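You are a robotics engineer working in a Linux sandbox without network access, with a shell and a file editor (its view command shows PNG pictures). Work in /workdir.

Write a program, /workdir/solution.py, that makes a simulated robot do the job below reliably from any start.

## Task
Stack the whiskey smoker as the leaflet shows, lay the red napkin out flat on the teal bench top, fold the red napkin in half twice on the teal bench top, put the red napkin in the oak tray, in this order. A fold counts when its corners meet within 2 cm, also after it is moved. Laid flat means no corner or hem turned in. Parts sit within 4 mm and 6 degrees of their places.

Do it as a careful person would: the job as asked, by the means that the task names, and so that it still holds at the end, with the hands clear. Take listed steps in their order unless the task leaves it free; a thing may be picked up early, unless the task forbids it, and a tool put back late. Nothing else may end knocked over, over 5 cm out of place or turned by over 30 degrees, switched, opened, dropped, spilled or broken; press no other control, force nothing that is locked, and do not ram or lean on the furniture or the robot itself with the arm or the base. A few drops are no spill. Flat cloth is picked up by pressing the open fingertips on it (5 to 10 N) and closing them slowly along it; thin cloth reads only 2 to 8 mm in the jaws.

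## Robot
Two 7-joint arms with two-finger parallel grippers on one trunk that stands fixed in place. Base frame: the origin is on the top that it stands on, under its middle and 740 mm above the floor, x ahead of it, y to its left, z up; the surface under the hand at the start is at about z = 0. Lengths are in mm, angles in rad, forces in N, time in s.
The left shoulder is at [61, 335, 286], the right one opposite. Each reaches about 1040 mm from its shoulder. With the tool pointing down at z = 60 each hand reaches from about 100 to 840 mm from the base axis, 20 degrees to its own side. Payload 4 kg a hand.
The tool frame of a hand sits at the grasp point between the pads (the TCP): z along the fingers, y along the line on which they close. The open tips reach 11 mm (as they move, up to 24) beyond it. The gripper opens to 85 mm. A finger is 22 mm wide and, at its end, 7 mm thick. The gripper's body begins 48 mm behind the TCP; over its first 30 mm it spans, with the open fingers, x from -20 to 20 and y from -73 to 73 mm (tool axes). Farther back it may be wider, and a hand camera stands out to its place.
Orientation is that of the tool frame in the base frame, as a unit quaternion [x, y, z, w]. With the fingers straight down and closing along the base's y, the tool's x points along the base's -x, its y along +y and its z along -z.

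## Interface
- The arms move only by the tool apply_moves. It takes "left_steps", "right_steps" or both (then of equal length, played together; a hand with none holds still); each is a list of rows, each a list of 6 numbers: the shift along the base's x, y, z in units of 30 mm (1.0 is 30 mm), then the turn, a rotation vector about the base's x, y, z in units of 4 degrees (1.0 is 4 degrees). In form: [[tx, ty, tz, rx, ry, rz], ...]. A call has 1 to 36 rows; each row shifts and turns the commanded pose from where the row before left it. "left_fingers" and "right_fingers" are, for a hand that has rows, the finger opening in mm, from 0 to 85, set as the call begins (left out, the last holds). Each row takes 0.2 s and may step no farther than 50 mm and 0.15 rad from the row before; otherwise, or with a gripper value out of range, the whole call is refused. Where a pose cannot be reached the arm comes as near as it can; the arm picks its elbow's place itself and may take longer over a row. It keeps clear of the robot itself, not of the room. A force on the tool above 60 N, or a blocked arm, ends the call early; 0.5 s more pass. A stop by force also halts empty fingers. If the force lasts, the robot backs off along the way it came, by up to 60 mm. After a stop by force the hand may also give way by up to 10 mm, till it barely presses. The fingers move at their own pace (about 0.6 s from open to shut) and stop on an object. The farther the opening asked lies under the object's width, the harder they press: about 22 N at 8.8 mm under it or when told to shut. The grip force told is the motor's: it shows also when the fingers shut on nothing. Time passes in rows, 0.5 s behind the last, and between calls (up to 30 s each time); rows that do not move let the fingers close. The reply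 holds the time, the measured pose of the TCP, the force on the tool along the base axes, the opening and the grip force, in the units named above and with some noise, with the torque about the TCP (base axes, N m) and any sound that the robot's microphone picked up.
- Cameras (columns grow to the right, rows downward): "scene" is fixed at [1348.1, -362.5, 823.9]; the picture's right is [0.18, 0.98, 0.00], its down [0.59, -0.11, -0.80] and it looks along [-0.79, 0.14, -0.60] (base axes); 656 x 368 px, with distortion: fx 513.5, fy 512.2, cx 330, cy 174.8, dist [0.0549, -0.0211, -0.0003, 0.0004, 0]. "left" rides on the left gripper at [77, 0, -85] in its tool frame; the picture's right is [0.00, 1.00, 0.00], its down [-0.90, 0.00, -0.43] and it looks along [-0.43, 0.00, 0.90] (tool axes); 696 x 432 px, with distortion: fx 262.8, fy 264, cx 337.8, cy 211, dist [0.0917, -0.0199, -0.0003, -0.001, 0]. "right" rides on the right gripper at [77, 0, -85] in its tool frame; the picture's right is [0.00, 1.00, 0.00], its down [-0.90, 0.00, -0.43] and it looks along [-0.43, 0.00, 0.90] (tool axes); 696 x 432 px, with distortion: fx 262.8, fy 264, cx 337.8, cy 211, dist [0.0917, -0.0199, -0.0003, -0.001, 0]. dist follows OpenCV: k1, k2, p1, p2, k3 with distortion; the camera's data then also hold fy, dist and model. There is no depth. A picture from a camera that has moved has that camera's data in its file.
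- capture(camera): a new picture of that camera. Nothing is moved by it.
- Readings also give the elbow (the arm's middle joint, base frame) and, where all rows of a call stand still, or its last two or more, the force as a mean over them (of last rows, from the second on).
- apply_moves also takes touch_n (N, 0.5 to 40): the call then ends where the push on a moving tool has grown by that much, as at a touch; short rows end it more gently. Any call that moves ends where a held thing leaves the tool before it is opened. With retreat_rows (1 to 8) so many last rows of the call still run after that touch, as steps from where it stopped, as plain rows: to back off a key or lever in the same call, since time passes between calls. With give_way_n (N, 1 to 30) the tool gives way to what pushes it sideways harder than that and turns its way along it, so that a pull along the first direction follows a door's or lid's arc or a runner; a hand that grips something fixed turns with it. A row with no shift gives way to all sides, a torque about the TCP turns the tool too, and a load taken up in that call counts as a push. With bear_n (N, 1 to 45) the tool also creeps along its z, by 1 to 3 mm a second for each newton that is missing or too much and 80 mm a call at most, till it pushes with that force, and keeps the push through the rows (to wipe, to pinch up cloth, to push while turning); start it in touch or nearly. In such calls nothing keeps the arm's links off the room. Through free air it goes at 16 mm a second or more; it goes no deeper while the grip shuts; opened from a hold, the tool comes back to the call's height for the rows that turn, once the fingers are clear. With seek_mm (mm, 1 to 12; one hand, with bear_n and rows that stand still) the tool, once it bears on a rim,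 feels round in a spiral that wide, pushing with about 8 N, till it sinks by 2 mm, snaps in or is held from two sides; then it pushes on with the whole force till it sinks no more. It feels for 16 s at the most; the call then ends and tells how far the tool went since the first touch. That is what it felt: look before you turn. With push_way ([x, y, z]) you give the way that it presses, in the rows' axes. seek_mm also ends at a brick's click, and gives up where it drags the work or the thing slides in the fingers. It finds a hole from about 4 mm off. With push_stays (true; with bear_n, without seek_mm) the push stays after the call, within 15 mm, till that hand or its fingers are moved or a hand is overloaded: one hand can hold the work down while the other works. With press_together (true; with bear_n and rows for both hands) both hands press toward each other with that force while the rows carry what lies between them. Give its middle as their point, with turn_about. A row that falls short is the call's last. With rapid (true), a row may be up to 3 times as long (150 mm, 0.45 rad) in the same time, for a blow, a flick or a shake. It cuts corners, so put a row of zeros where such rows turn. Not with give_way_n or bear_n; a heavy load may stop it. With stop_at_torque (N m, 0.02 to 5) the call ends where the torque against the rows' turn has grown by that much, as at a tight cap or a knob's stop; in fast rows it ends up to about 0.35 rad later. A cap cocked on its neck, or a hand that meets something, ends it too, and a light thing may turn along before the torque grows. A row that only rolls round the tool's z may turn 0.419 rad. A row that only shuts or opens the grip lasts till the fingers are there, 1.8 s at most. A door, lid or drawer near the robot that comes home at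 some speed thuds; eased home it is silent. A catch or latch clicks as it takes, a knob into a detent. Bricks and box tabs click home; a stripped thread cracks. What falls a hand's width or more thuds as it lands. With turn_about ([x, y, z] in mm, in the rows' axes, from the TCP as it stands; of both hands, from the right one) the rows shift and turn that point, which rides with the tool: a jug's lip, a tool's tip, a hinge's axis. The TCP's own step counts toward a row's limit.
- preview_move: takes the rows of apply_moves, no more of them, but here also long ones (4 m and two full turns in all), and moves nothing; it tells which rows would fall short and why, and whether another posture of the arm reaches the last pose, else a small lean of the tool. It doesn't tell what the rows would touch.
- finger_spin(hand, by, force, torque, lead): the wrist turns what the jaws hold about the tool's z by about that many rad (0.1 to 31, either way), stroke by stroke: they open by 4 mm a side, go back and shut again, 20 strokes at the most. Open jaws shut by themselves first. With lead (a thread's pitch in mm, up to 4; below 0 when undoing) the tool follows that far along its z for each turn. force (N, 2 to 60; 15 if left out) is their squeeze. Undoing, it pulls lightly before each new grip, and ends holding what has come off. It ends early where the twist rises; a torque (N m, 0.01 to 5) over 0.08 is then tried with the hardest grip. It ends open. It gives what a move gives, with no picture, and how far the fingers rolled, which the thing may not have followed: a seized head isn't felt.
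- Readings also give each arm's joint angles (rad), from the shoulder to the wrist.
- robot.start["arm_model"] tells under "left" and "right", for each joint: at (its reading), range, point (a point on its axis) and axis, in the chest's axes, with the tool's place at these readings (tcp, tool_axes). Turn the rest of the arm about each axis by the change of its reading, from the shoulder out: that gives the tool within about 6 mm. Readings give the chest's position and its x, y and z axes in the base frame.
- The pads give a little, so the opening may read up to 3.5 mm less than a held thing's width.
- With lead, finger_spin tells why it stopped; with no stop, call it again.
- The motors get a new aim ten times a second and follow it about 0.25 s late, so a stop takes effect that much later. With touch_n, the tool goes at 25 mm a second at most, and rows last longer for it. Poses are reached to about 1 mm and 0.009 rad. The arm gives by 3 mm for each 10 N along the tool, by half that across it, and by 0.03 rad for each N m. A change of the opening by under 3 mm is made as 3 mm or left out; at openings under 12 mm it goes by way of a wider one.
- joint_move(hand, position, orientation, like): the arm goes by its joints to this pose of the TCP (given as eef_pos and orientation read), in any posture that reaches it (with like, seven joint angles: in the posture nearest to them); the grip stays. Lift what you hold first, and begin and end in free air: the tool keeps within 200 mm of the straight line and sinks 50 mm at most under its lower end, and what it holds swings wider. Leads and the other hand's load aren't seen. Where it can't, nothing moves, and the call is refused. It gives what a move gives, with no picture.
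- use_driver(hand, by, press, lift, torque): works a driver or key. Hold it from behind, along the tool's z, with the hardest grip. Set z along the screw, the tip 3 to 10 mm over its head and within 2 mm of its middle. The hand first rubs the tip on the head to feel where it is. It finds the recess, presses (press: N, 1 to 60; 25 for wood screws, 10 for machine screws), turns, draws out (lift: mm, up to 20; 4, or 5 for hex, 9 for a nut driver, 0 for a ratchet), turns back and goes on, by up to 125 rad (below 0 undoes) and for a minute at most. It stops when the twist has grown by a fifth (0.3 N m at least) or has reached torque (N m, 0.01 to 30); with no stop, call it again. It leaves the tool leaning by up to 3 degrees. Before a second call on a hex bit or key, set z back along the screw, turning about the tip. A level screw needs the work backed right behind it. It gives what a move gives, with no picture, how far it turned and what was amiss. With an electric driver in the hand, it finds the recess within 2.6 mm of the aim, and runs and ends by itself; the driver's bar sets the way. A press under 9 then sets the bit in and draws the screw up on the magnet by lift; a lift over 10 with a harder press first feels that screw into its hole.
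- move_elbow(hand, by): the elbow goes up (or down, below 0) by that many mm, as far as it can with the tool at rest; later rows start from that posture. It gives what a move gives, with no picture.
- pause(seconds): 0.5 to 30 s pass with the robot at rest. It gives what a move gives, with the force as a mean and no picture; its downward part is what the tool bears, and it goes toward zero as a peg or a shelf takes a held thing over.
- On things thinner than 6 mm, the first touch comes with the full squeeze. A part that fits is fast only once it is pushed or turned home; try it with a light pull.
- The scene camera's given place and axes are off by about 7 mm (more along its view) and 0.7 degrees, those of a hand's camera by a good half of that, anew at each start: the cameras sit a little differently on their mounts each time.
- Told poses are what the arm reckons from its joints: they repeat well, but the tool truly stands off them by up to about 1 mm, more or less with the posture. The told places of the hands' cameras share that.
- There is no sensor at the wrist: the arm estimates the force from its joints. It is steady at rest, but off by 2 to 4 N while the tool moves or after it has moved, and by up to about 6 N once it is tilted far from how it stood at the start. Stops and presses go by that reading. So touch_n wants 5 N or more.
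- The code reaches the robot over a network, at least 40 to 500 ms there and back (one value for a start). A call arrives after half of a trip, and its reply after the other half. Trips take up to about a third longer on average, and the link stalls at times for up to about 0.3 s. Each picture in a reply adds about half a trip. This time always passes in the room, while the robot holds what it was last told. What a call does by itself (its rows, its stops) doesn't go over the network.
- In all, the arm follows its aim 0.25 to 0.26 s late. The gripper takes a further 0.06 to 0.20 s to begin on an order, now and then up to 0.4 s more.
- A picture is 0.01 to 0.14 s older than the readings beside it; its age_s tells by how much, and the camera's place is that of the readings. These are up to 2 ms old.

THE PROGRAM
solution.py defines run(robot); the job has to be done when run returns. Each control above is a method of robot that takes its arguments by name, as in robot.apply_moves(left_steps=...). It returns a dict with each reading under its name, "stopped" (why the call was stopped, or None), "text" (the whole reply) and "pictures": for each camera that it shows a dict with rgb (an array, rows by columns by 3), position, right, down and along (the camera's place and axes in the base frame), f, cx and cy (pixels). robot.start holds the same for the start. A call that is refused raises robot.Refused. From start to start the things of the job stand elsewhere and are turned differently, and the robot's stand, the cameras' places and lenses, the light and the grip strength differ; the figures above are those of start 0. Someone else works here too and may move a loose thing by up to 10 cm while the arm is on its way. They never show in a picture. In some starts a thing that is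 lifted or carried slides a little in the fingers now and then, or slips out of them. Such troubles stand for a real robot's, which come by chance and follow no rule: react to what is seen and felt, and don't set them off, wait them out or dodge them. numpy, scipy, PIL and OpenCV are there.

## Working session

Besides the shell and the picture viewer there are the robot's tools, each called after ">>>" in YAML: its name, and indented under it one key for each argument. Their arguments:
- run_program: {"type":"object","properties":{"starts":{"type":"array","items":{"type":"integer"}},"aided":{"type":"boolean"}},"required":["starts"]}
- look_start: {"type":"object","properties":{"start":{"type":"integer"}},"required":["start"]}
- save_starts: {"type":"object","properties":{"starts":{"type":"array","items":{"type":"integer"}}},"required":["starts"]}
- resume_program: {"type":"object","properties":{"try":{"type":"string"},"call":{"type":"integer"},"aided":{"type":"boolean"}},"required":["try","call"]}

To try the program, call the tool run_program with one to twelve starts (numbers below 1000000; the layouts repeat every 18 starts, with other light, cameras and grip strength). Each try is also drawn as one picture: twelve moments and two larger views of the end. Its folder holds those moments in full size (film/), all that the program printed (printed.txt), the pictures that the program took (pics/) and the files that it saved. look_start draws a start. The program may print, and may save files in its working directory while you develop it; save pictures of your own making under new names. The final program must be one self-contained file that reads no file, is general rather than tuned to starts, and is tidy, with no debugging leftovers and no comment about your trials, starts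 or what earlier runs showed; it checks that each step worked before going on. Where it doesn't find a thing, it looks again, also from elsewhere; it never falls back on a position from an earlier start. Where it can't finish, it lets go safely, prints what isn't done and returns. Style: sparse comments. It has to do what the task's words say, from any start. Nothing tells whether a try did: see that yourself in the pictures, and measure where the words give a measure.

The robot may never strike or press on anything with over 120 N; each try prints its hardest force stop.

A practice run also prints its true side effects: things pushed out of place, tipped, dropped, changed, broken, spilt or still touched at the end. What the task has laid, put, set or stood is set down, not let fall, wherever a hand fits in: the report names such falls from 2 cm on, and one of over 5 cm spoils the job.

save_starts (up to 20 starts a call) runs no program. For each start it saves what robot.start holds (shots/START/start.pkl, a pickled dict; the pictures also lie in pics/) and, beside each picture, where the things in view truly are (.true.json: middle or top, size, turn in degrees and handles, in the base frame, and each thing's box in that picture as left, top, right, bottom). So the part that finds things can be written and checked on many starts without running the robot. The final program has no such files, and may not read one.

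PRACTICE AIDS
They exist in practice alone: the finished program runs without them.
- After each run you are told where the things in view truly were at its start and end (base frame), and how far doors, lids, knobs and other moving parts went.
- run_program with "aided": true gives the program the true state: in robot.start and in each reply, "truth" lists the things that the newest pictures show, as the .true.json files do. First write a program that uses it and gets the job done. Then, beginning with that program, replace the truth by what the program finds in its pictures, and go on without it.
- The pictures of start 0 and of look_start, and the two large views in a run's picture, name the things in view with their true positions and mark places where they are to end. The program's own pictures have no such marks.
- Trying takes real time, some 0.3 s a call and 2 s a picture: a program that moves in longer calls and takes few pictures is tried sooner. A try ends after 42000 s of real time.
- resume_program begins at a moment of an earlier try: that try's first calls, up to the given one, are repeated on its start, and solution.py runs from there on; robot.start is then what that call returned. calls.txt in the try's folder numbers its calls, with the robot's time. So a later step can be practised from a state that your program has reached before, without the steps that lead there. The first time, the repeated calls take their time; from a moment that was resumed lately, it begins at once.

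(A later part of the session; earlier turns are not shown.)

View /workdir/view/m0.png

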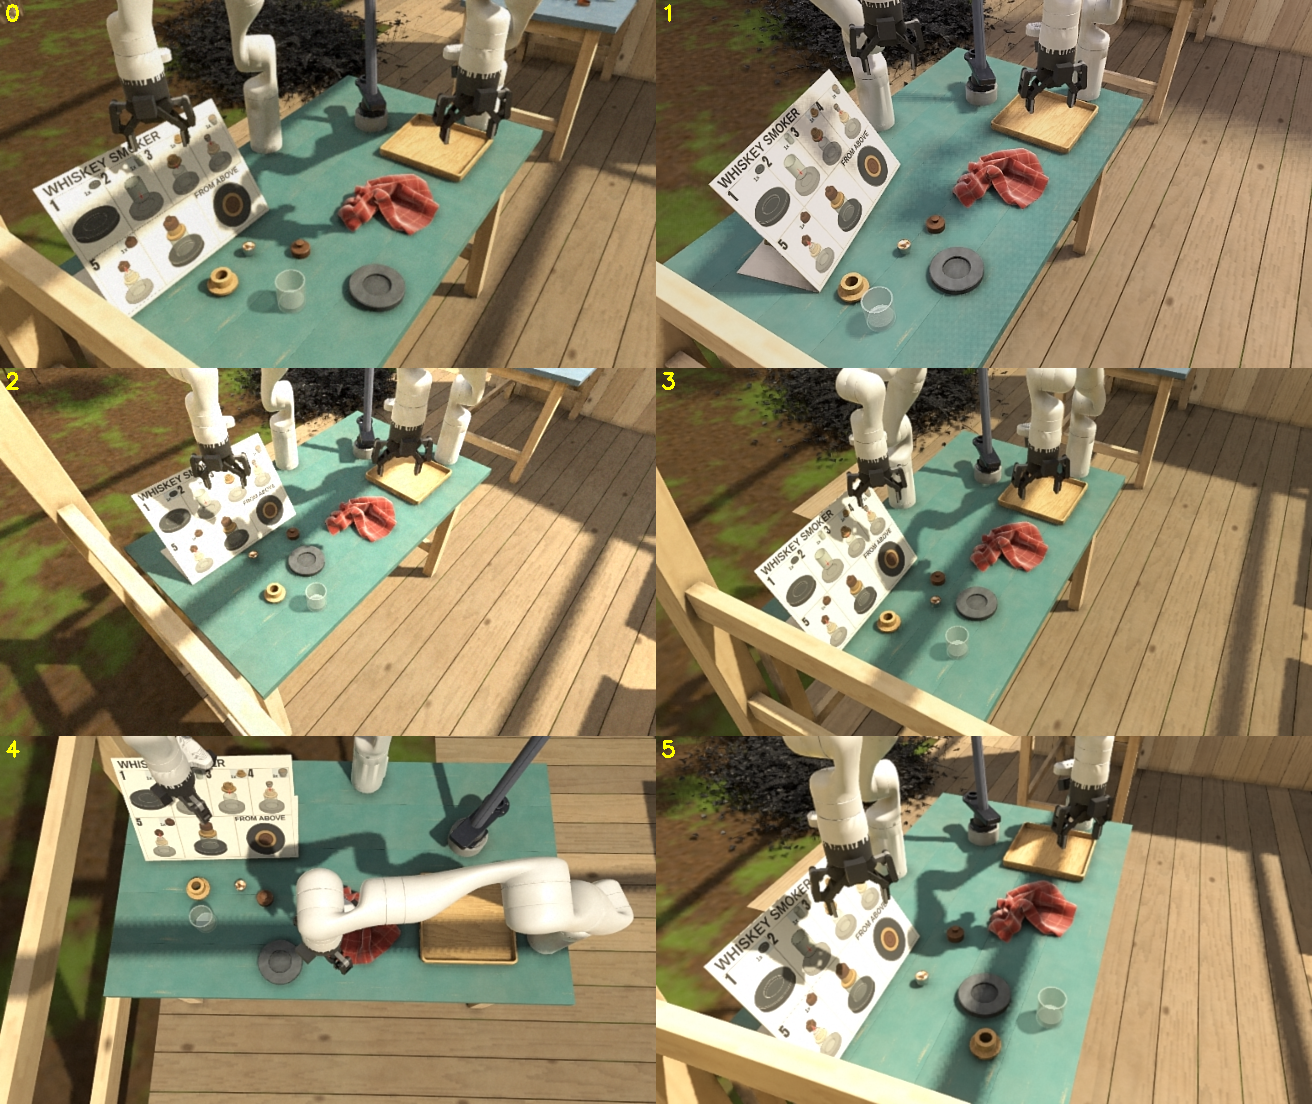

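View /workdir/view/m1.png

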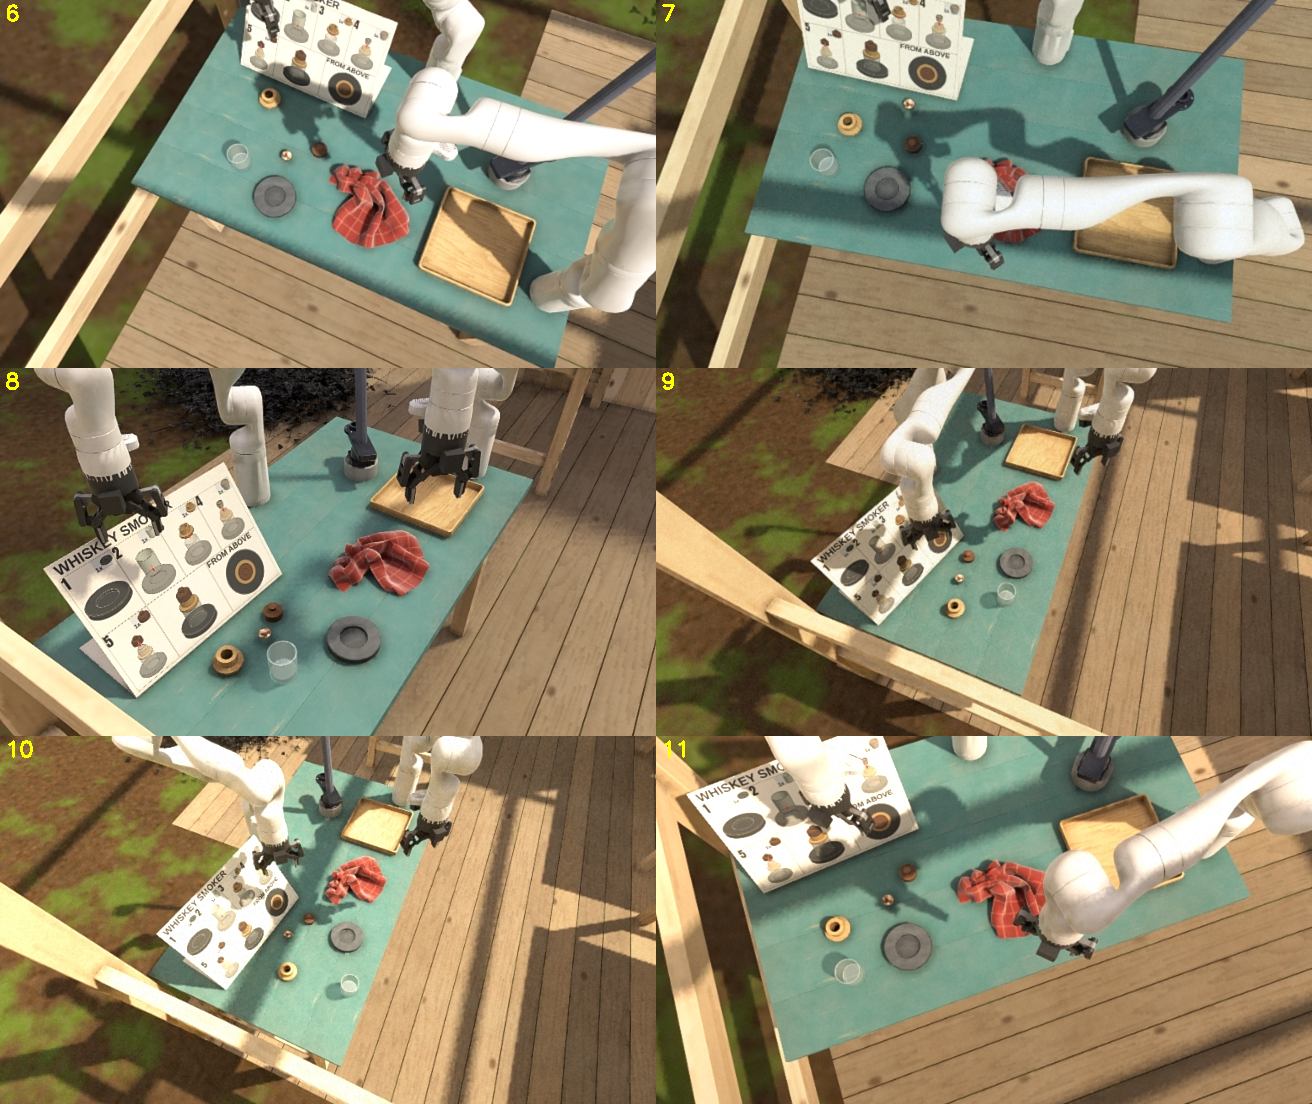

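View /workdir/view/m2.png

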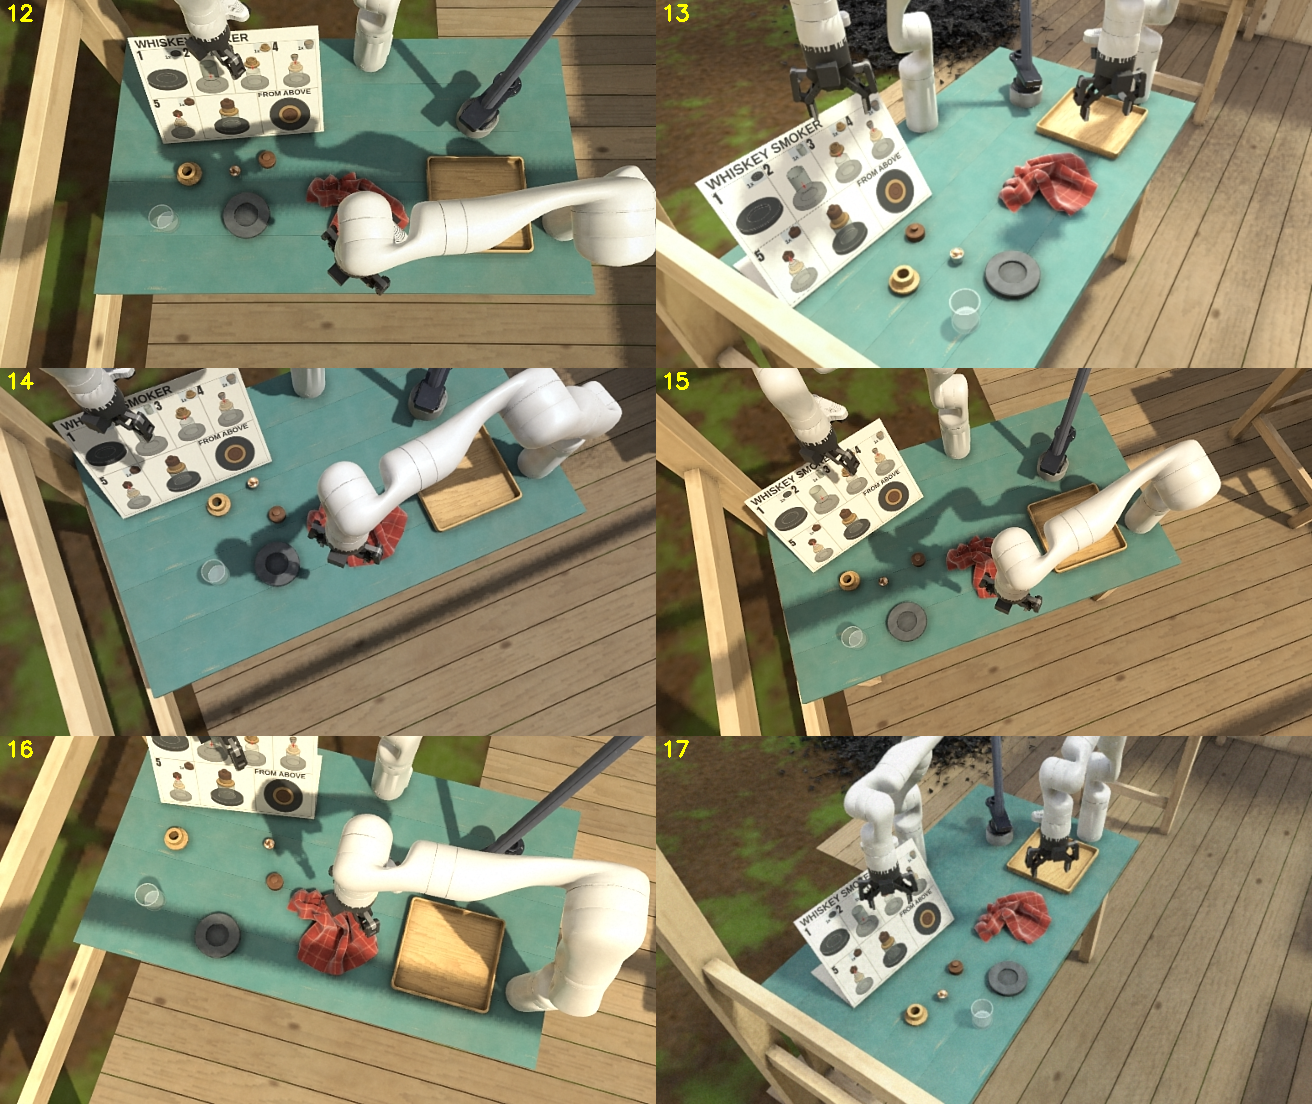

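```bash
cd /workdir; python3 -c "
import pickle, numpy as np, cv2
d=pickle.load(open('shots/8/start.pkl','rb'))
im=d['pictures']['scene']['rgb'][:,:,::-1]
cv2.imwrite('view/a.png',cv2.resize(im[80:340,30:450],None,fx=3.5,fy=3.5,interpolation=cv2.INTER_CUBIC))
"
```

```text
(no output)
```

View /workdir/view/a.png

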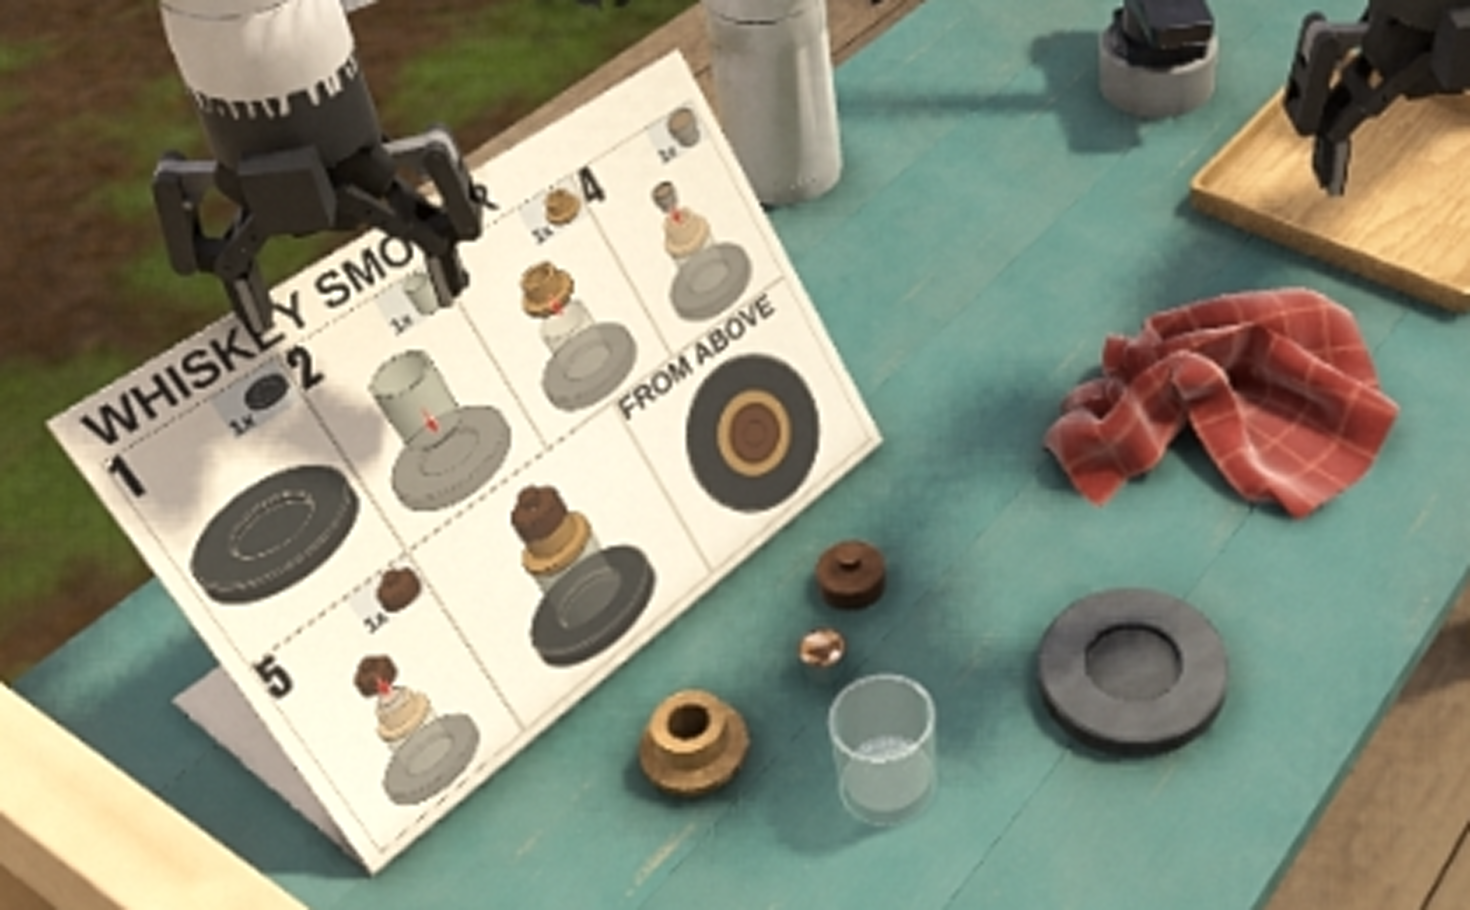

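>>> look_start:
  start: 6

```text
time: 0.0
left_eef_pos: [375.1, -5.1, 343.2]
left_orientation: [0.0, 1.0, 0.0, -0.001]
left_ft_force: [0.0, 0.0, 0.0]
left_ft_torque: [0.0, 0.0, 0.0]
left_width: 85.1
left_gripper_force: 0.1
left_joint angles: [0.845, 0.356, 0.051, 1.302, -0.017, 1.485, 2.346]
left_elbow: [162.1, 224.0, 680.1]
right_eef_pos: [499.6, -503.0, 302.8]
right_orientation: [0.0, 1.0, 0.0, 0.001]
right_ft_force: [0.0, 0.0, 0.0]
right_ft_torque: [0.0, 0.0, 0.0]
right_width: 85.1
right_gripper_force: 0.1
right_joint angles: [0.183, 0.494, 0.92, 1.391, -0.391, 1.445, -2.416]
right_elbow: [262.0, -301.1, 653.8]
chest position: [-0.1, -0.1, 285.7]
chest axes: [[1.0, 0.0, 0.0], [0.0, 1.0, 0.0], [0.0, 0.0, 1.0]]
pictures: runs/002_start6/pics/000_scene.png, runs/002_start6/pics/000_right.png, runs/002_start6/pics/000_left.png
```

```bash
cd /workdir; cat > dev/lib0.py <<'E'
import time, pickle
import numpy as np, cv2
from scipy.spatial.transform import Rotation as Rot

DOWN = Rot.from_quat([0, 1, 0, 0])

def orient(yaw=0.0, pitch=0.0, roll=0.0):
    """pitch>0 turns the camera's view toward straight down (deg)."""
    return Rot.from_euler('z', yaw, degrees=True) * Rot.from_euler('y', pitch, degrees=True) * Rot.from_euler('x', roll, degrees=True) * DOWN

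class R:
    def __init__(s, robot):
        s.r = robot; s.last = robot.start; s.n = 0
    def pose(s, h):
        return np.array(s.last[h + '_eef_pos'], float), Rot.from_quat(s.last[h + '_orientation'])
    def call(s, name, **kw):
        t = time.time()
        s.last = getattr(s.r, name)(**kw)
        s.dt = time.time() - t
        return s.last
    def go(s, speed=40, turn=0.13, fingers=None, hold=0, minrows=1, **kw):
        tg = {h: kw.pop(h) for h in ('left', 'right') if h in kw}
        paths = {}
        k = max(len(v) if isinstance(v, list) else 1 for v in tg.values())
        rows = {h: [] for h in tg}
        cur = {h: s.pose(h) for h in tg}
        for i in range(k):
            seg = {}; n = minrows
            for h, v in tg.items():
                v = v if isinstance(v, list) else [v]
                p, q = v[min(i, len(v) - 1)]
                q = cur[h][1] if q is None else q
                d = np.array(p, float) - cur[h][0]; w = (q * cur[h][1].inv()).as_rotvec()
                seg[h] = (d, w); cur[h] = (np.array(p, float), q)
                n = max(n, int(np.ceil(max(np.linalg.norm(d) / speed, np.linalg.norm(w) / turn))))
            for h, (d, w) in seg.items():
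                rows[h] += [list(map(float, np.r_[d / n / 30, np.degrees(w) / n / 4]))] * n
        for h in rows: rows[h] += [[0.0] * 6] * hold
        N = len(next(iter(rows.values())))
        for a in range(0, N, 36):
            args = {h + '_steps': rows[h][a:a + 36] for h in rows}
            if fingers and a == 0:
                for h, w in fingers.items(): args[h + '_fingers'] = float(w)
            s.call('apply_moves', **args, **kw)
            if s.last['stopped']: break
        return s.last
    def show(s, tag=''):
        l = s.last
        print(tag, 't', l['time'], 'dt %.1f' % s.dt, 'stop', l['stopped'], list(l.get('pictures', {})))
        for h in ('left', 'right'):
            print('   ', h, l[h + '_eef_pos'], l[h + '_orientation'], 'F', l[h + '_ft_force'], 'w', l[h + '_width'], 'g', l[h + '_gripper_force'], 'q', l[h + '_joint angles'])
    def snap(s, cam, name):
        r = s.call('capture', camera=cam)
        pickle.dump(r, open(f'{name}.pkl', 'wb'))
        return r
    def truth(s, name, rep=None):
        for t in (rep or s.last).get('truth', {}).get('things', []) if isinstance((rep or s.last).get('truth'), dict) else (rep or s.last).get('truth', []):
            if t['name'] == name: return t

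def cam_pose(target, dist, yaw, down_deg):
    """Tool pose whose camera looks at target from dist; down_deg 90 is straight down."""
    q = orient(yaw, down_deg - 64.6)
    along = q.apply([-0.43, 0, 0.903])
    cam = np.array(target, float) - along * dist
    return cam - q.apply([77, 0, -85]), q
E
cat > dev/e1.py <<'E'
def run(robot):
    r = R(robot)
    print(robot.start.keys()); print(robot.start['truth'])
    import os; print(os.getcwd(), os.cpu_count())
    T = {n: np.array(r.truth(n, robot.start)['centre']) for n in ['slate coaster', 'tasting glass', 'smoker chimney', 'chip basket', 'smoker lid', 'red napkin', 'leaflet']}
    p, q = r.pose('right')
    r.go(right=(p + [0, 0, 60], None), left=cam_pose([398, -69, 0], 380, 0, 90)); print(r.last['text']); print(r.last.keys()); r.show()
    r.snap('left', 'nap0'); print(r.last['text']); print(r.last.keys(), r.dt)
    r.go(left=([350, 250, 330], orient(0))); r.show()
    r.go(right=([600, -350, 350], orient(0))); r.show()
    for n in ['slate coaster', 'tasting glass', 'smoker chimney', 'chip basket', 'smoker lid']:
        r.go(right=cam_pose(T[n] + [25, 0, 0], 200, 0, 70)); r.show(n)
        r.snap('right', n.split()[1])
    r.snap('scene', 'scene')
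E
cat dev/lib0.py dev/e1.py > solution.py
```

```text
(no output)
```

>>> run_program:
  starts: [0]
  aided: true

```text
start 0: the program crashed; ended at 2 s after 2 calls; force stops 0; side effects: none; picture: runs/003_start0/film.png
truly, at the start (base frame, mm): slate coaster middle [655.0, -147.0, 9.0], turned 132.0 degrees; tasting glass middle [657.0, -324.0, 33.0], turned 142.0 degrees; smoker chimney middle [587.0, -459.0, 18.0], turned 145.0 degrees; chip basket middle [500.0, -401.0, 12.0], turned 111.0 degrees; smoker lid middle [518.0, -288.0, 16.0], turned 101.0 degrees; red napkin middle [398.0, -69.0, 21.0], its own corners [[453.0, -134.0, 1.0], [340.0, -124.0, 1.0], [337.0, 47.0, 1.0], [497.0, -27.0, 1.0]], 31% lying open; teal bench top top [318.0, -177.0, 0.0], turned 135.0 degrees; tray top [173.0, 152.0, 6.0], turned 135.0 degrees; leaflet middle [433.0, -564.0, 133.0], turned 133.0 degrees
truly, at the end (base frame, mm): slate coaster middle [655.0, -147.0, 9.0], turned 132.0 degrees; tasting glass middle [657.0, -324.0, 33.0], turned 142.0 degrees; smoker chimney middle [587.0, -459.0, 18.0], turned 145.0 degrees; chip basket middle [500.0, -401.0, 12.0], turned 111.0 degrees; smoker lid middle [518.0, -288.0, 16.0], turned 101.0 degrees; red napkin middle [398.0, -69.0, 21.0], its own corners [[453.0, -134.0, 1.0], [340.0, -124.0, 1.0], [337.0, 47.0, 1.0], [497.0, -27.0, 1.0]], 31% lying open; teal bench top top [318.0, -177.0, 0.0], turned 135.0 degrees; tray top [173.0, 152.0, 6.0], turned 135.0 degrees; leaflet middle [433.0, -564.0, 133.0], turned 133.0 degrees; oak tray middle [173.0, 152.0, 13.0], turned 135.0 degrees
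5.0], 'yaw': 133.0, 'tilt': 0, 'foot_top_z': [0.0, 265.0]}]
/workdir/runs/003_start0 2
time: 1.6
left_eef_pos: [430.4, -69.7, 270.9]
left_orientation: [-0.001, 0.976, 0.0, -0.22]
left_ft_force: [1.4, 0.9, -0.7]
left_ft_torque: [-0.16, 0.47, 0.07]
left_width: 85.0
left_gripper_force: 0.1
left_joint angles: [0.48, 0.972, -0.703, 0.654, 0.206, 1.906, 2.18]
left_elbow: [369.0, 176.9, 527.1]
right_eef_pos: [465.2, -539.1, 351.4]
right_orientation: [0.0, 1.0, -0.001, 0.001]
right_ft_force: [1.4, -0.7, -0.8]
right_ft_torque: [-0.04, 0.38, -0.29]
right_width: 85.0
right_gripper_force: 0.0
right_joint angles: [-0.056, 0.375, 0.653, 1.311, -0.225, 1.527, -2.457]
right_elbow: [217.1, -344.9, 676.0]
left joints allow a turn about the tool's z of: [1.047, -5.585]
right joints allow a turn about the tool's z of: [1.222, -5.934]
chest position: [-0.0, -0.2, 285.9]
chest axes: [[1.0, 0.0, 0.0], [0.0, 1.0, 0.0], [0.0, 0.0, 1.0]]
dict_keys(['stopped', 'text', 'time', 'left_eef_pos', 'left_orientation', 'left_ft_force', 'left_ft_torque', 'left_width', 'left_gripper_force', 'left_joint angles', 'left_elbow', 'right_eef_pos', 'right_orientation', 'right_ft_force', 'right_ft_torque', 'right_width', 'right_gripper_force', 'right_joint angles', 'right_elbow', "left joints allow a turn about the tool's z of", "right joints allow a turn about the tool's z of", 'chest position', 'chest axes', 'truth', 'pictures'])
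 t 1.6 dt 4.6 stop None []
    left [430.4, -69.7, 270.9] [-0.001, 0.976, 0.0, -0.22] F [1.4, 0.9, -0.7] w 85.0 g 0.1 q [0.48, 0.972, -0.703, 0.654, 0.206, 1.906, 2.18]
    right [465.2, -539.1, 351.4] [0.0, 1.0, -0.001, 0.001] F [1.4, -0.7, -0.8] w 85.0 g 0.0 q [-0.056, 0.375, 0.653, 1.311, -0.225, 1.527, -2.457]
taken
dict_keys(['stopped', 'text', 'taken', 'truth', 'pictures']) 1.5908870697021484
Traceback (most recent call last):
  File "solution.py", line 74, in run
    r.go(left=([350, 250, 330], orient(0))); r.show()
    ~~~~^^^^^^^^^^^^^^^^^^^^^^^^^^^^^^^^^^^
  File "solution.py", line 26, in go
    cur = {h: s.pose(h) for h in tg}
              ~~~~~~^^^
  File "solution.py", line 15, in pose
    return np.array(s.last[h + '_eef_pos'], float), Rot.from_quat(s.last[h + '_orientation'])
                    ~~~~~~^^^^^^^^^^^^^^^^
KeyError: 'left_eef_pos'
```

```bash
cd /workdir; python3 - <<'E'
s=open('dev/lib0.py').read()
s=s.replace("""        r = s.call('capture', camera=cam)
        pickle.dump(r,""","""        r = dict(s.last); r.update(s.r.capture(camera=cam))
        pickle.dump(r,""")
open('dev/lib0.py','w').write(s)
s=open('dev/e1.py').read()
s=s.replace("; print(r.last['text']); print(r.last.keys(), r.dt)","").replace("; print(r.last['text']); print(r.last.keys())","").replace("print(robot.start.keys()); print(robot.start['truth'])","")
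open('dev/e1.py','w').write(s)
E
cat dev/lib0.py dev/e1.py > solution.py; ls -R runs/003_start0; cat runs/003_start0/calls.txt
```

```text
runs/003_start0:
calls.txt
film
film.png
nap0.pkl
pics
printed.txt
solution.py

runs/003_start0/film:
00_0s.png
01_0s.png
02_0s.png
03_0s.png
04_0s.png
05_0s.png
06_2s.png
07_2s.png
08_2s.png
09_2s.png
10_2s.png
11_2s.png

runs/003_start0/pics:
000_left.json
000_left.png
000_right.json
000_right.png
000_scene.json
000_scene.png
002_left.json
002_left.png
1 1.6 s apply_moves
2 1.7 s capture
```

>>> run_program:
  starts: [0]
  aided: true

```text
start 0: the program ran to its end; ended at 15 s after 15 calls; force stops 0; side effects: none; picture: runs/004_start0/film.png
truly, at the start (base frame, mm): slate coaster middle [655.0, -147.0, 9.0], turned 132.0 degrees; tasting glass middle [657.0, -324.0, 33.0], turned 142.0 degrees; smoker chimney middle [587.0, -459.0, 18.0], turned 145.0 degrees; chip basket middle [500.0, -401.0, 12.0], turned 111.0 degrees; smoker lid middle [518.0, -288.0, 16.0], turned 101.0 degrees; red napkin middle [398.0, -69.0, 21.0], its own corners [[453.0, -134.0, 1.0], [340.0, -124.0, 1.0], [337.0, 47.0, 1.0], [497.0, -27.0, 1.0]], 31% lying open; teal bench top top [318.0, -177.0, 0.0], turned 135.0 degrees; tray top [173.0, 152.0, 6.0], turned 135.0 degrees; leaflet middle [433.0, -564.0, 133.0], turned 133.0 degrees
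truly, at the end (base frame, mm): slate coaster middle [655.0, -147.0, 9.0], turned 132.0 degrees; tasting glass middle [657.0, -324.0, 33.0], turned 142.0 degrees; smoker chimney middle [587.0, -459.0, 18.0], turned 145.0 degrees; chip basket middle [500.0, -401.0, 12.0], turned 111.0 degrees; smoker lid middle [518.0, -288.0, 16.0], turned 101.0 degrees; red napkin middle [398.0, -69.0, 21.0], its own corners [[453.0, -134.0, 1.0], [340.0, -124.0, 1.0], [337.0, 47.0, 1.0], [497.0, -27.0, 1.0]], 31% lying open; teal bench top top [318.0, -177.0, 0.0], turned 135.0 degrees; tray top [173.0, 152.0, 6.0], turned 135.0 degrees; leaflet middle [433.0, -564.0, 133.0], turned 133.0 degrees; oak tray middle [173.0, 152.0, 13.0], turned 135.0 degrees
1.4, 0.9, -0.7] w 85.0 g 0.1 q [0.48, 0.972, -0.703, 0.654, 0.206, 1.906, 2.18]
    right [465.2, -539.1, 351.4] [0.0, 1.0, -0.001, 0.001] F [1.4, -0.7, -0.8] w 85.0 g 0.0 q [-0.056, 0.375, 0.653, 1.311, -0.225, 1.527, -2.457]
 t 4.3 dt 5.8 stop None []
    left [350.2, 250.7, 330.0] [0.002, 1.0, -0.001, 0.0] F [0.5, -1.9, -0.8] w 85.0 g 0.0 q [-0.497, 0.003, -0.75, 1.782, 0.002, 1.354, 2.892]
    right [465.3, -539.1, 351.1] [0.0, 1.0, 0.0, 0.0] F [0.8, -0.3, -0.2] w 85.0 g 0.0 q [-0.058, 0.377, 0.653, 1.311, -0.225, 1.527, -2.457]
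 t 6.1 dt 3.5 stop None []
    left [350.4, 250.1, 330.3] [0.003, 1.0, 0.0, 0.0] F [0.6, -1.7, -0.9] w 85.0 g 0.0 q [-0.494, 0.007, -0.754, 1.78, 0.005, 1.356, 2.887]
    right [599.5, -349.5, 349.5] [0.0, 1.0, -0.002, -0.001] F [1.8, -0.7, 0.4] w 85.0 g 0.0 q [0.234, 0.597, 0.585, 0.958, -0.312, 1.665, -2.904]
slate coaster t 8.6 dt 6.3 stop None []
    left [350.4, 250.2, 330.3] [0.003, 1.0, 0.0, 0.0] F [0.7, -1.8, -0.9] w 85.0 g 0.0 q [-0.494, 0.007, -0.752, 1.78, 0.005, 1.356, 2.887]
    right [679.7, -147.9, 105.9] [-0.001, 0.999, -0.001, -0.045] F [2.8, -1.1, 1.3] w 85.0 g 0.0 q [0.565, 1.183, 1.025, 0.773, -0.908, 1.595, -3.063]
tasting glass t 10.3 dt 3.5 stop None []
    left [350.5, 250.1, 330.2] [0.003, 1.0, 0.0, 0.0] F [0.7, -1.9, -0.8] w 85.0 g 0.1 q [-0.494, 0.007, -0.752, 1.78, 0.005, 1.356, 2.887]
    right [682.3, -324.2, 128.8] [-0.002, 0.999, 0.003, -0.05] F [1.1, -0.5, 1.8] w 85.0 g 0.0 q [0.34, 1.117, 1.04, 0.885, -0.86, 1.59, -2.747]
smoker chimney t 11.8 dt 3.0 stop None []
    left [350.5, 250.1, 330.2] [0.003, 1.0, 0.0, 0.0] F [0.8, -1.8, -0.8] w 85.0 g 0.1 q [-0.494, 0.007, -0.752, 1.78, 0.005, 1.356, 2.887]
    right [610.9, -459.4, 113.9] [0.003, 0.999, 0.004, -0.044] F [1.1, 0.6, 2.2] w 85.0 g 0.1 q [0.239, 1.033, 1.065, 1.229, -0.822, 1.419, -2.389]
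chip basket t 13.2 dt 2.4 stop None []
    left [350.5, 250.1, 330.2] [0.003, 1.0, 0.0, -0.001] F [0.7, -1.7, -0.8] w 85.0 g 0.1 q [-0.494, 0.009, -0.752, 1.78, 0.005, 1.358, 2.885]
    right [525.7, -399.9, 107.9] [-0.001, 0.999, -0.003, -0.046] F [3.0, -0.5, 1.6] w 85.0 g 0.1 q [0.476, 0.901, 1.108, 1.635, -0.787, 1.229, -2.321]
smoker lid t 14.5 dt 2.8 stop None []
    left [350.4, 250.2, 330.2] [0.003, 1.0, 0.0, -0.001] F [0.5, -1.7, -0.9] w 85.0 g 0.2 q [-0.494, 0.007, -0.752, 1.78, 0.005, 1.356, 2.887]
    right [543.3, -288.5, 111.9] [0.0, 0.999, -0.004, -0.049] F [2.2, -0.3, 1.4] w 85.0 g 0.0 q [0.681, 0.927, 1.121, 1.567, -0.81, 1.292, -2.557]
```

```bash
cd /workdir; python3 -c "
import pickle, numpy as np, cv2
ims=[]
for n in ['nap0','coaster','glass','chimney','basket','lid']:
    d=pickle.load(open(f'runs/004_start0/{n}.pkl','rb'))
    p=list(d['pictures'].values())[0]
    ims.append(p['rgb'][:,:,::-1])
cv2.imwrite('view/a.png',np.vstack([np.hstack(ims[i:i+2]) for i in (0,2,4)]))
cv2.imwrite('view/b.png',cv2.resize(ims[0][110:320,230:450],None,fx=5,fy=5,interpolation=cv2.INTER_CUBIC))
"
```

```text
(no output)
```

View /workdir/view/a.png

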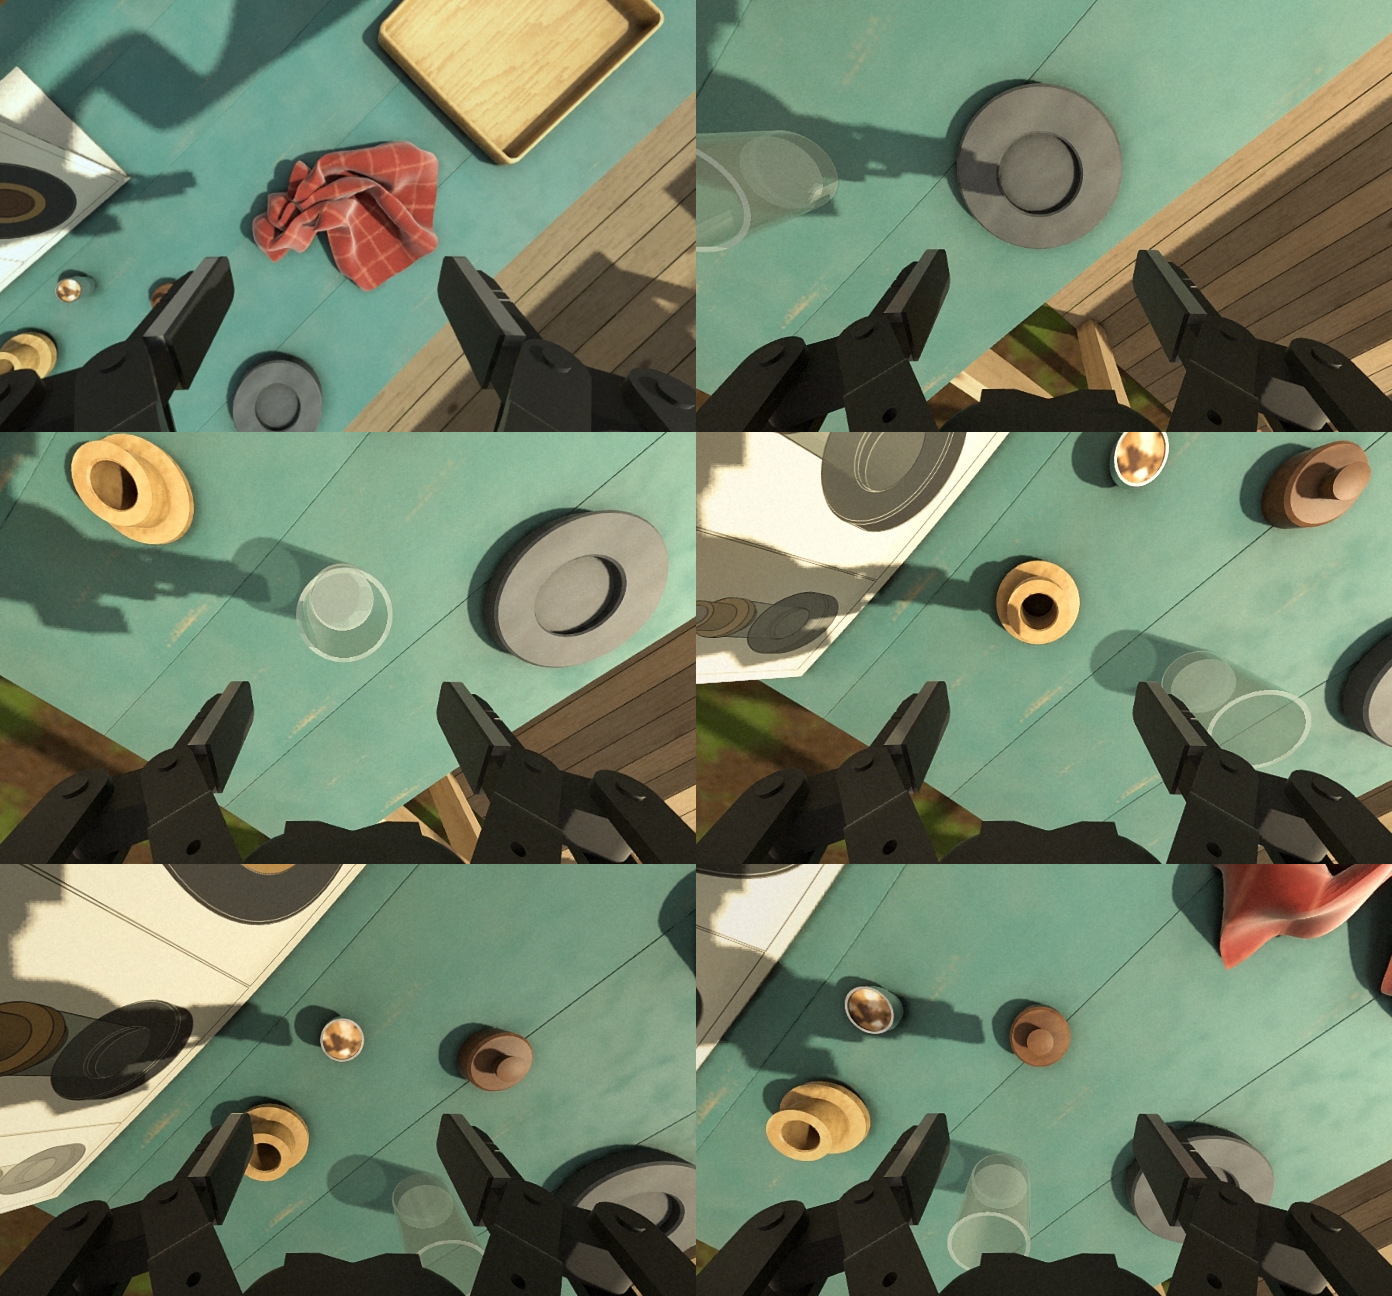

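View /workdir/view/b.png

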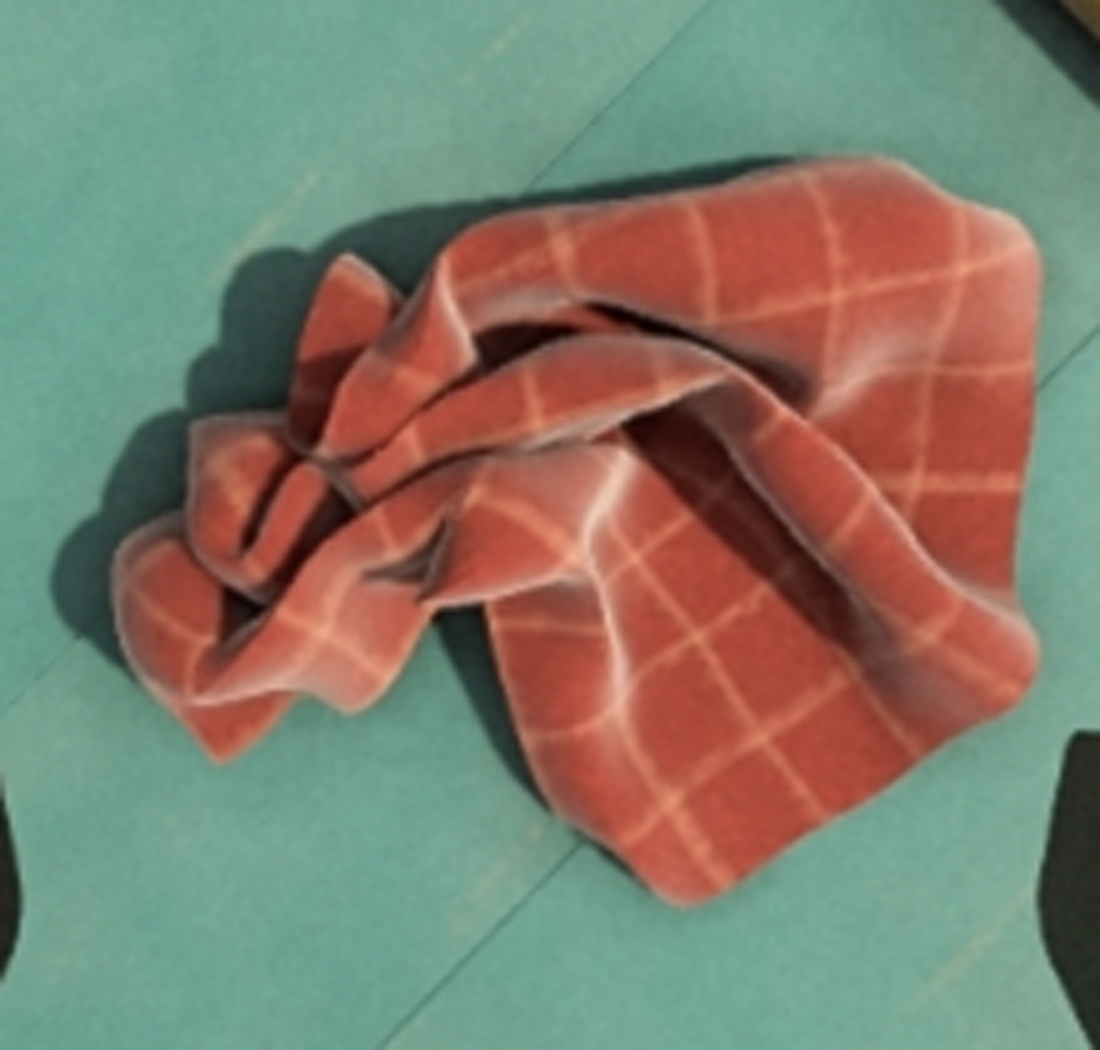

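View /workdir/runs/004_start0/film.png

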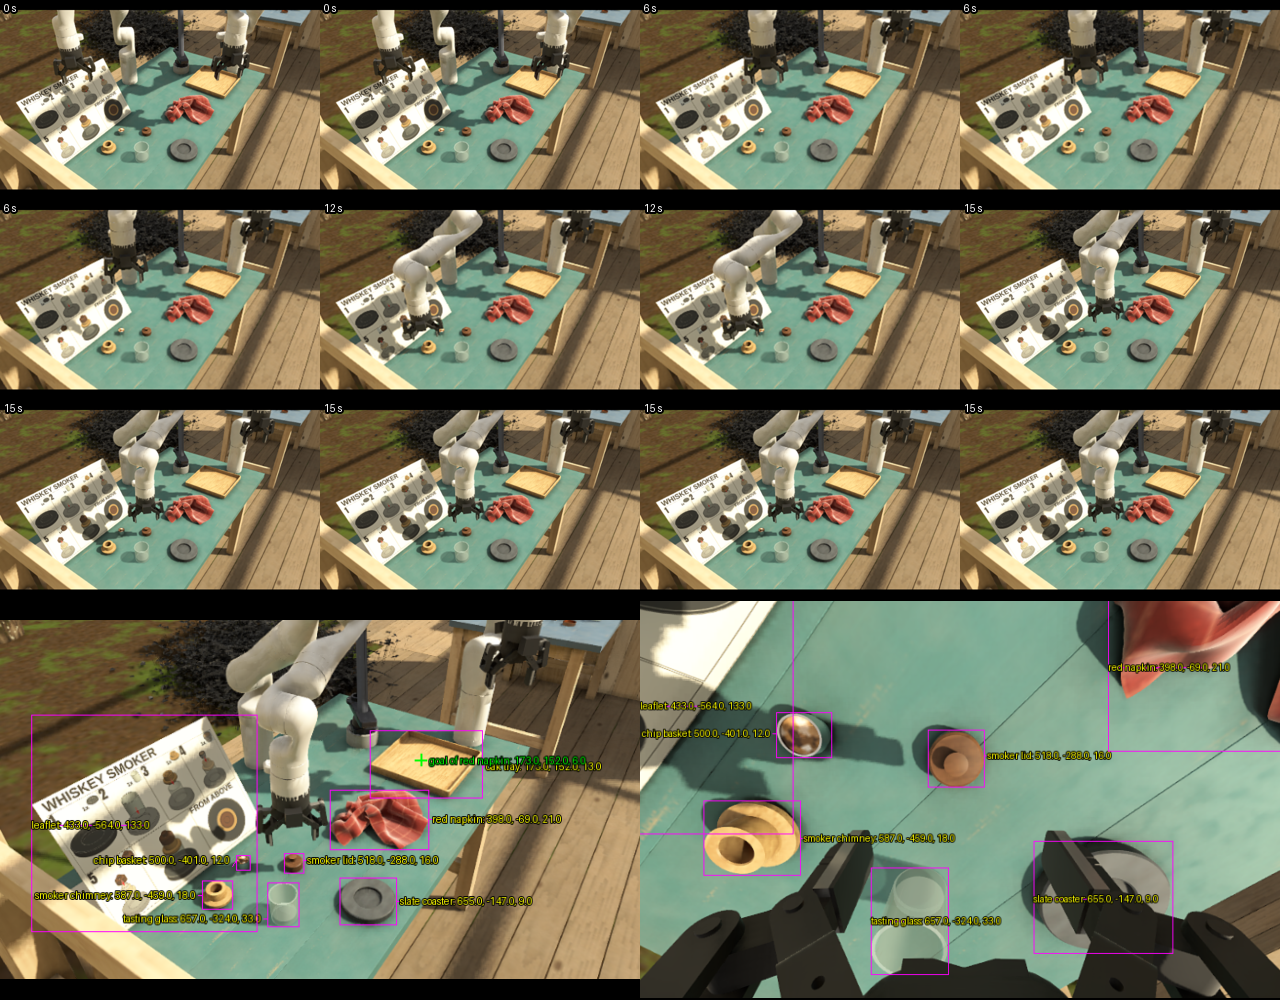

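```bash
cd /workdir; cat >> dev/lib0.py <<'E'

def tip(w):
    return 11 + np.sqrt(57.15 ** 2 - (w / 2 - 5.3) ** 2) - 43.4

def B(u, v, z=0):
    c = np.sqrt(0.5)
    return np.array([318 - c * u + c * v, -177 + c * u + c * v, z])

def UV(p):
    c = np.sqrt(0.5); x = p[0] - 318; y = p[1] + 177
    return np.round([-c * x + c * y, c * x + c * y] + list(p[2:]))

def nap(r, rep):
    t = r.truth('red napkin', rep)
    if t is None: print('no napkin'); return None
    c = np.array(t['own_corners'])
    print('   napkin', [UV(p).tolist() for p in c], 'sides', np.round(np.linalg.norm(c - np.roll(c, 1, 0), axis=1)), 'open', t.get('lies_open'), 'top', t['top_z'], {k: v for k, v in t.items() if k not in ('own_corners', 'lies_open', 'top_z', 'corners', 'name', 'centre')})
    return c

def still(r, hands, n, fingers=None, **kw):
    a = {h + '_steps': [[0.0] * 6] * n for h in hands}
    if fingers is not None: a.update({h + '_fingers': float(fingers) for h in hands})
    return r.call('apply_moves', **a, **kw)
E
cat > dev/e2.py <<'E'
def run(robot):
    r = R(robot)
    p, q = r.pose('right')
    r.go(right=[(p + [0, 0, 60], None), ([520, -150, 330], orient(45))], left=([340, 100, 280], orient(45)), fingers=dict(left=40, right=40)); r.show()
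    a = np.array([497, -27, 0]) + [-22, 0, 0]; b = np.array([337, 47, 0]) + [14, -16, 0]
    r.go(right=[(a + [0, 0, 150], orient(0))], left=[(b + [0, 0, 150], orient(135))]); r.show()
    r.snap('right', 'a0'); r.snap('left', 'b0')
    r.go(right=[(a + [0, 0, tip(40) + 5], orient(0))], left=[(b + [0, 0, tip(40) + 5], orient(135))], speed=25); r.show()
    for h in ('right', 'left'):
        still(r, [h], 4, bear_n=7); r.show('press'); print(r.last['text'].split('\n')[-3:])
        r.snap(h, h + '1')
        still(r, [h], 6, fingers=0, bear_n=7); r.show('shut'); print(r.last['text'].split('\n')[-3:])
        r.snap(h, h + '2')
    r.go(right=[(a + [0, 0, 120], None)], left=[(b + [0, 0, 120], None)], speed=20); r.show()
    nap(r, r.snap('scene', 's1'))
    r.go(right=[(B(-60, 200, 350), None)], left=[(B(160, 200, 350), None)], speed=25); r.show()
    nap(r, r.snap('scene', 's2'))
    r.snap('right', 'a3'); r.snap('left', 'b3')
E
cat dev/lib0.py dev/e2.py > solution.py
```

```text
(no output)
```

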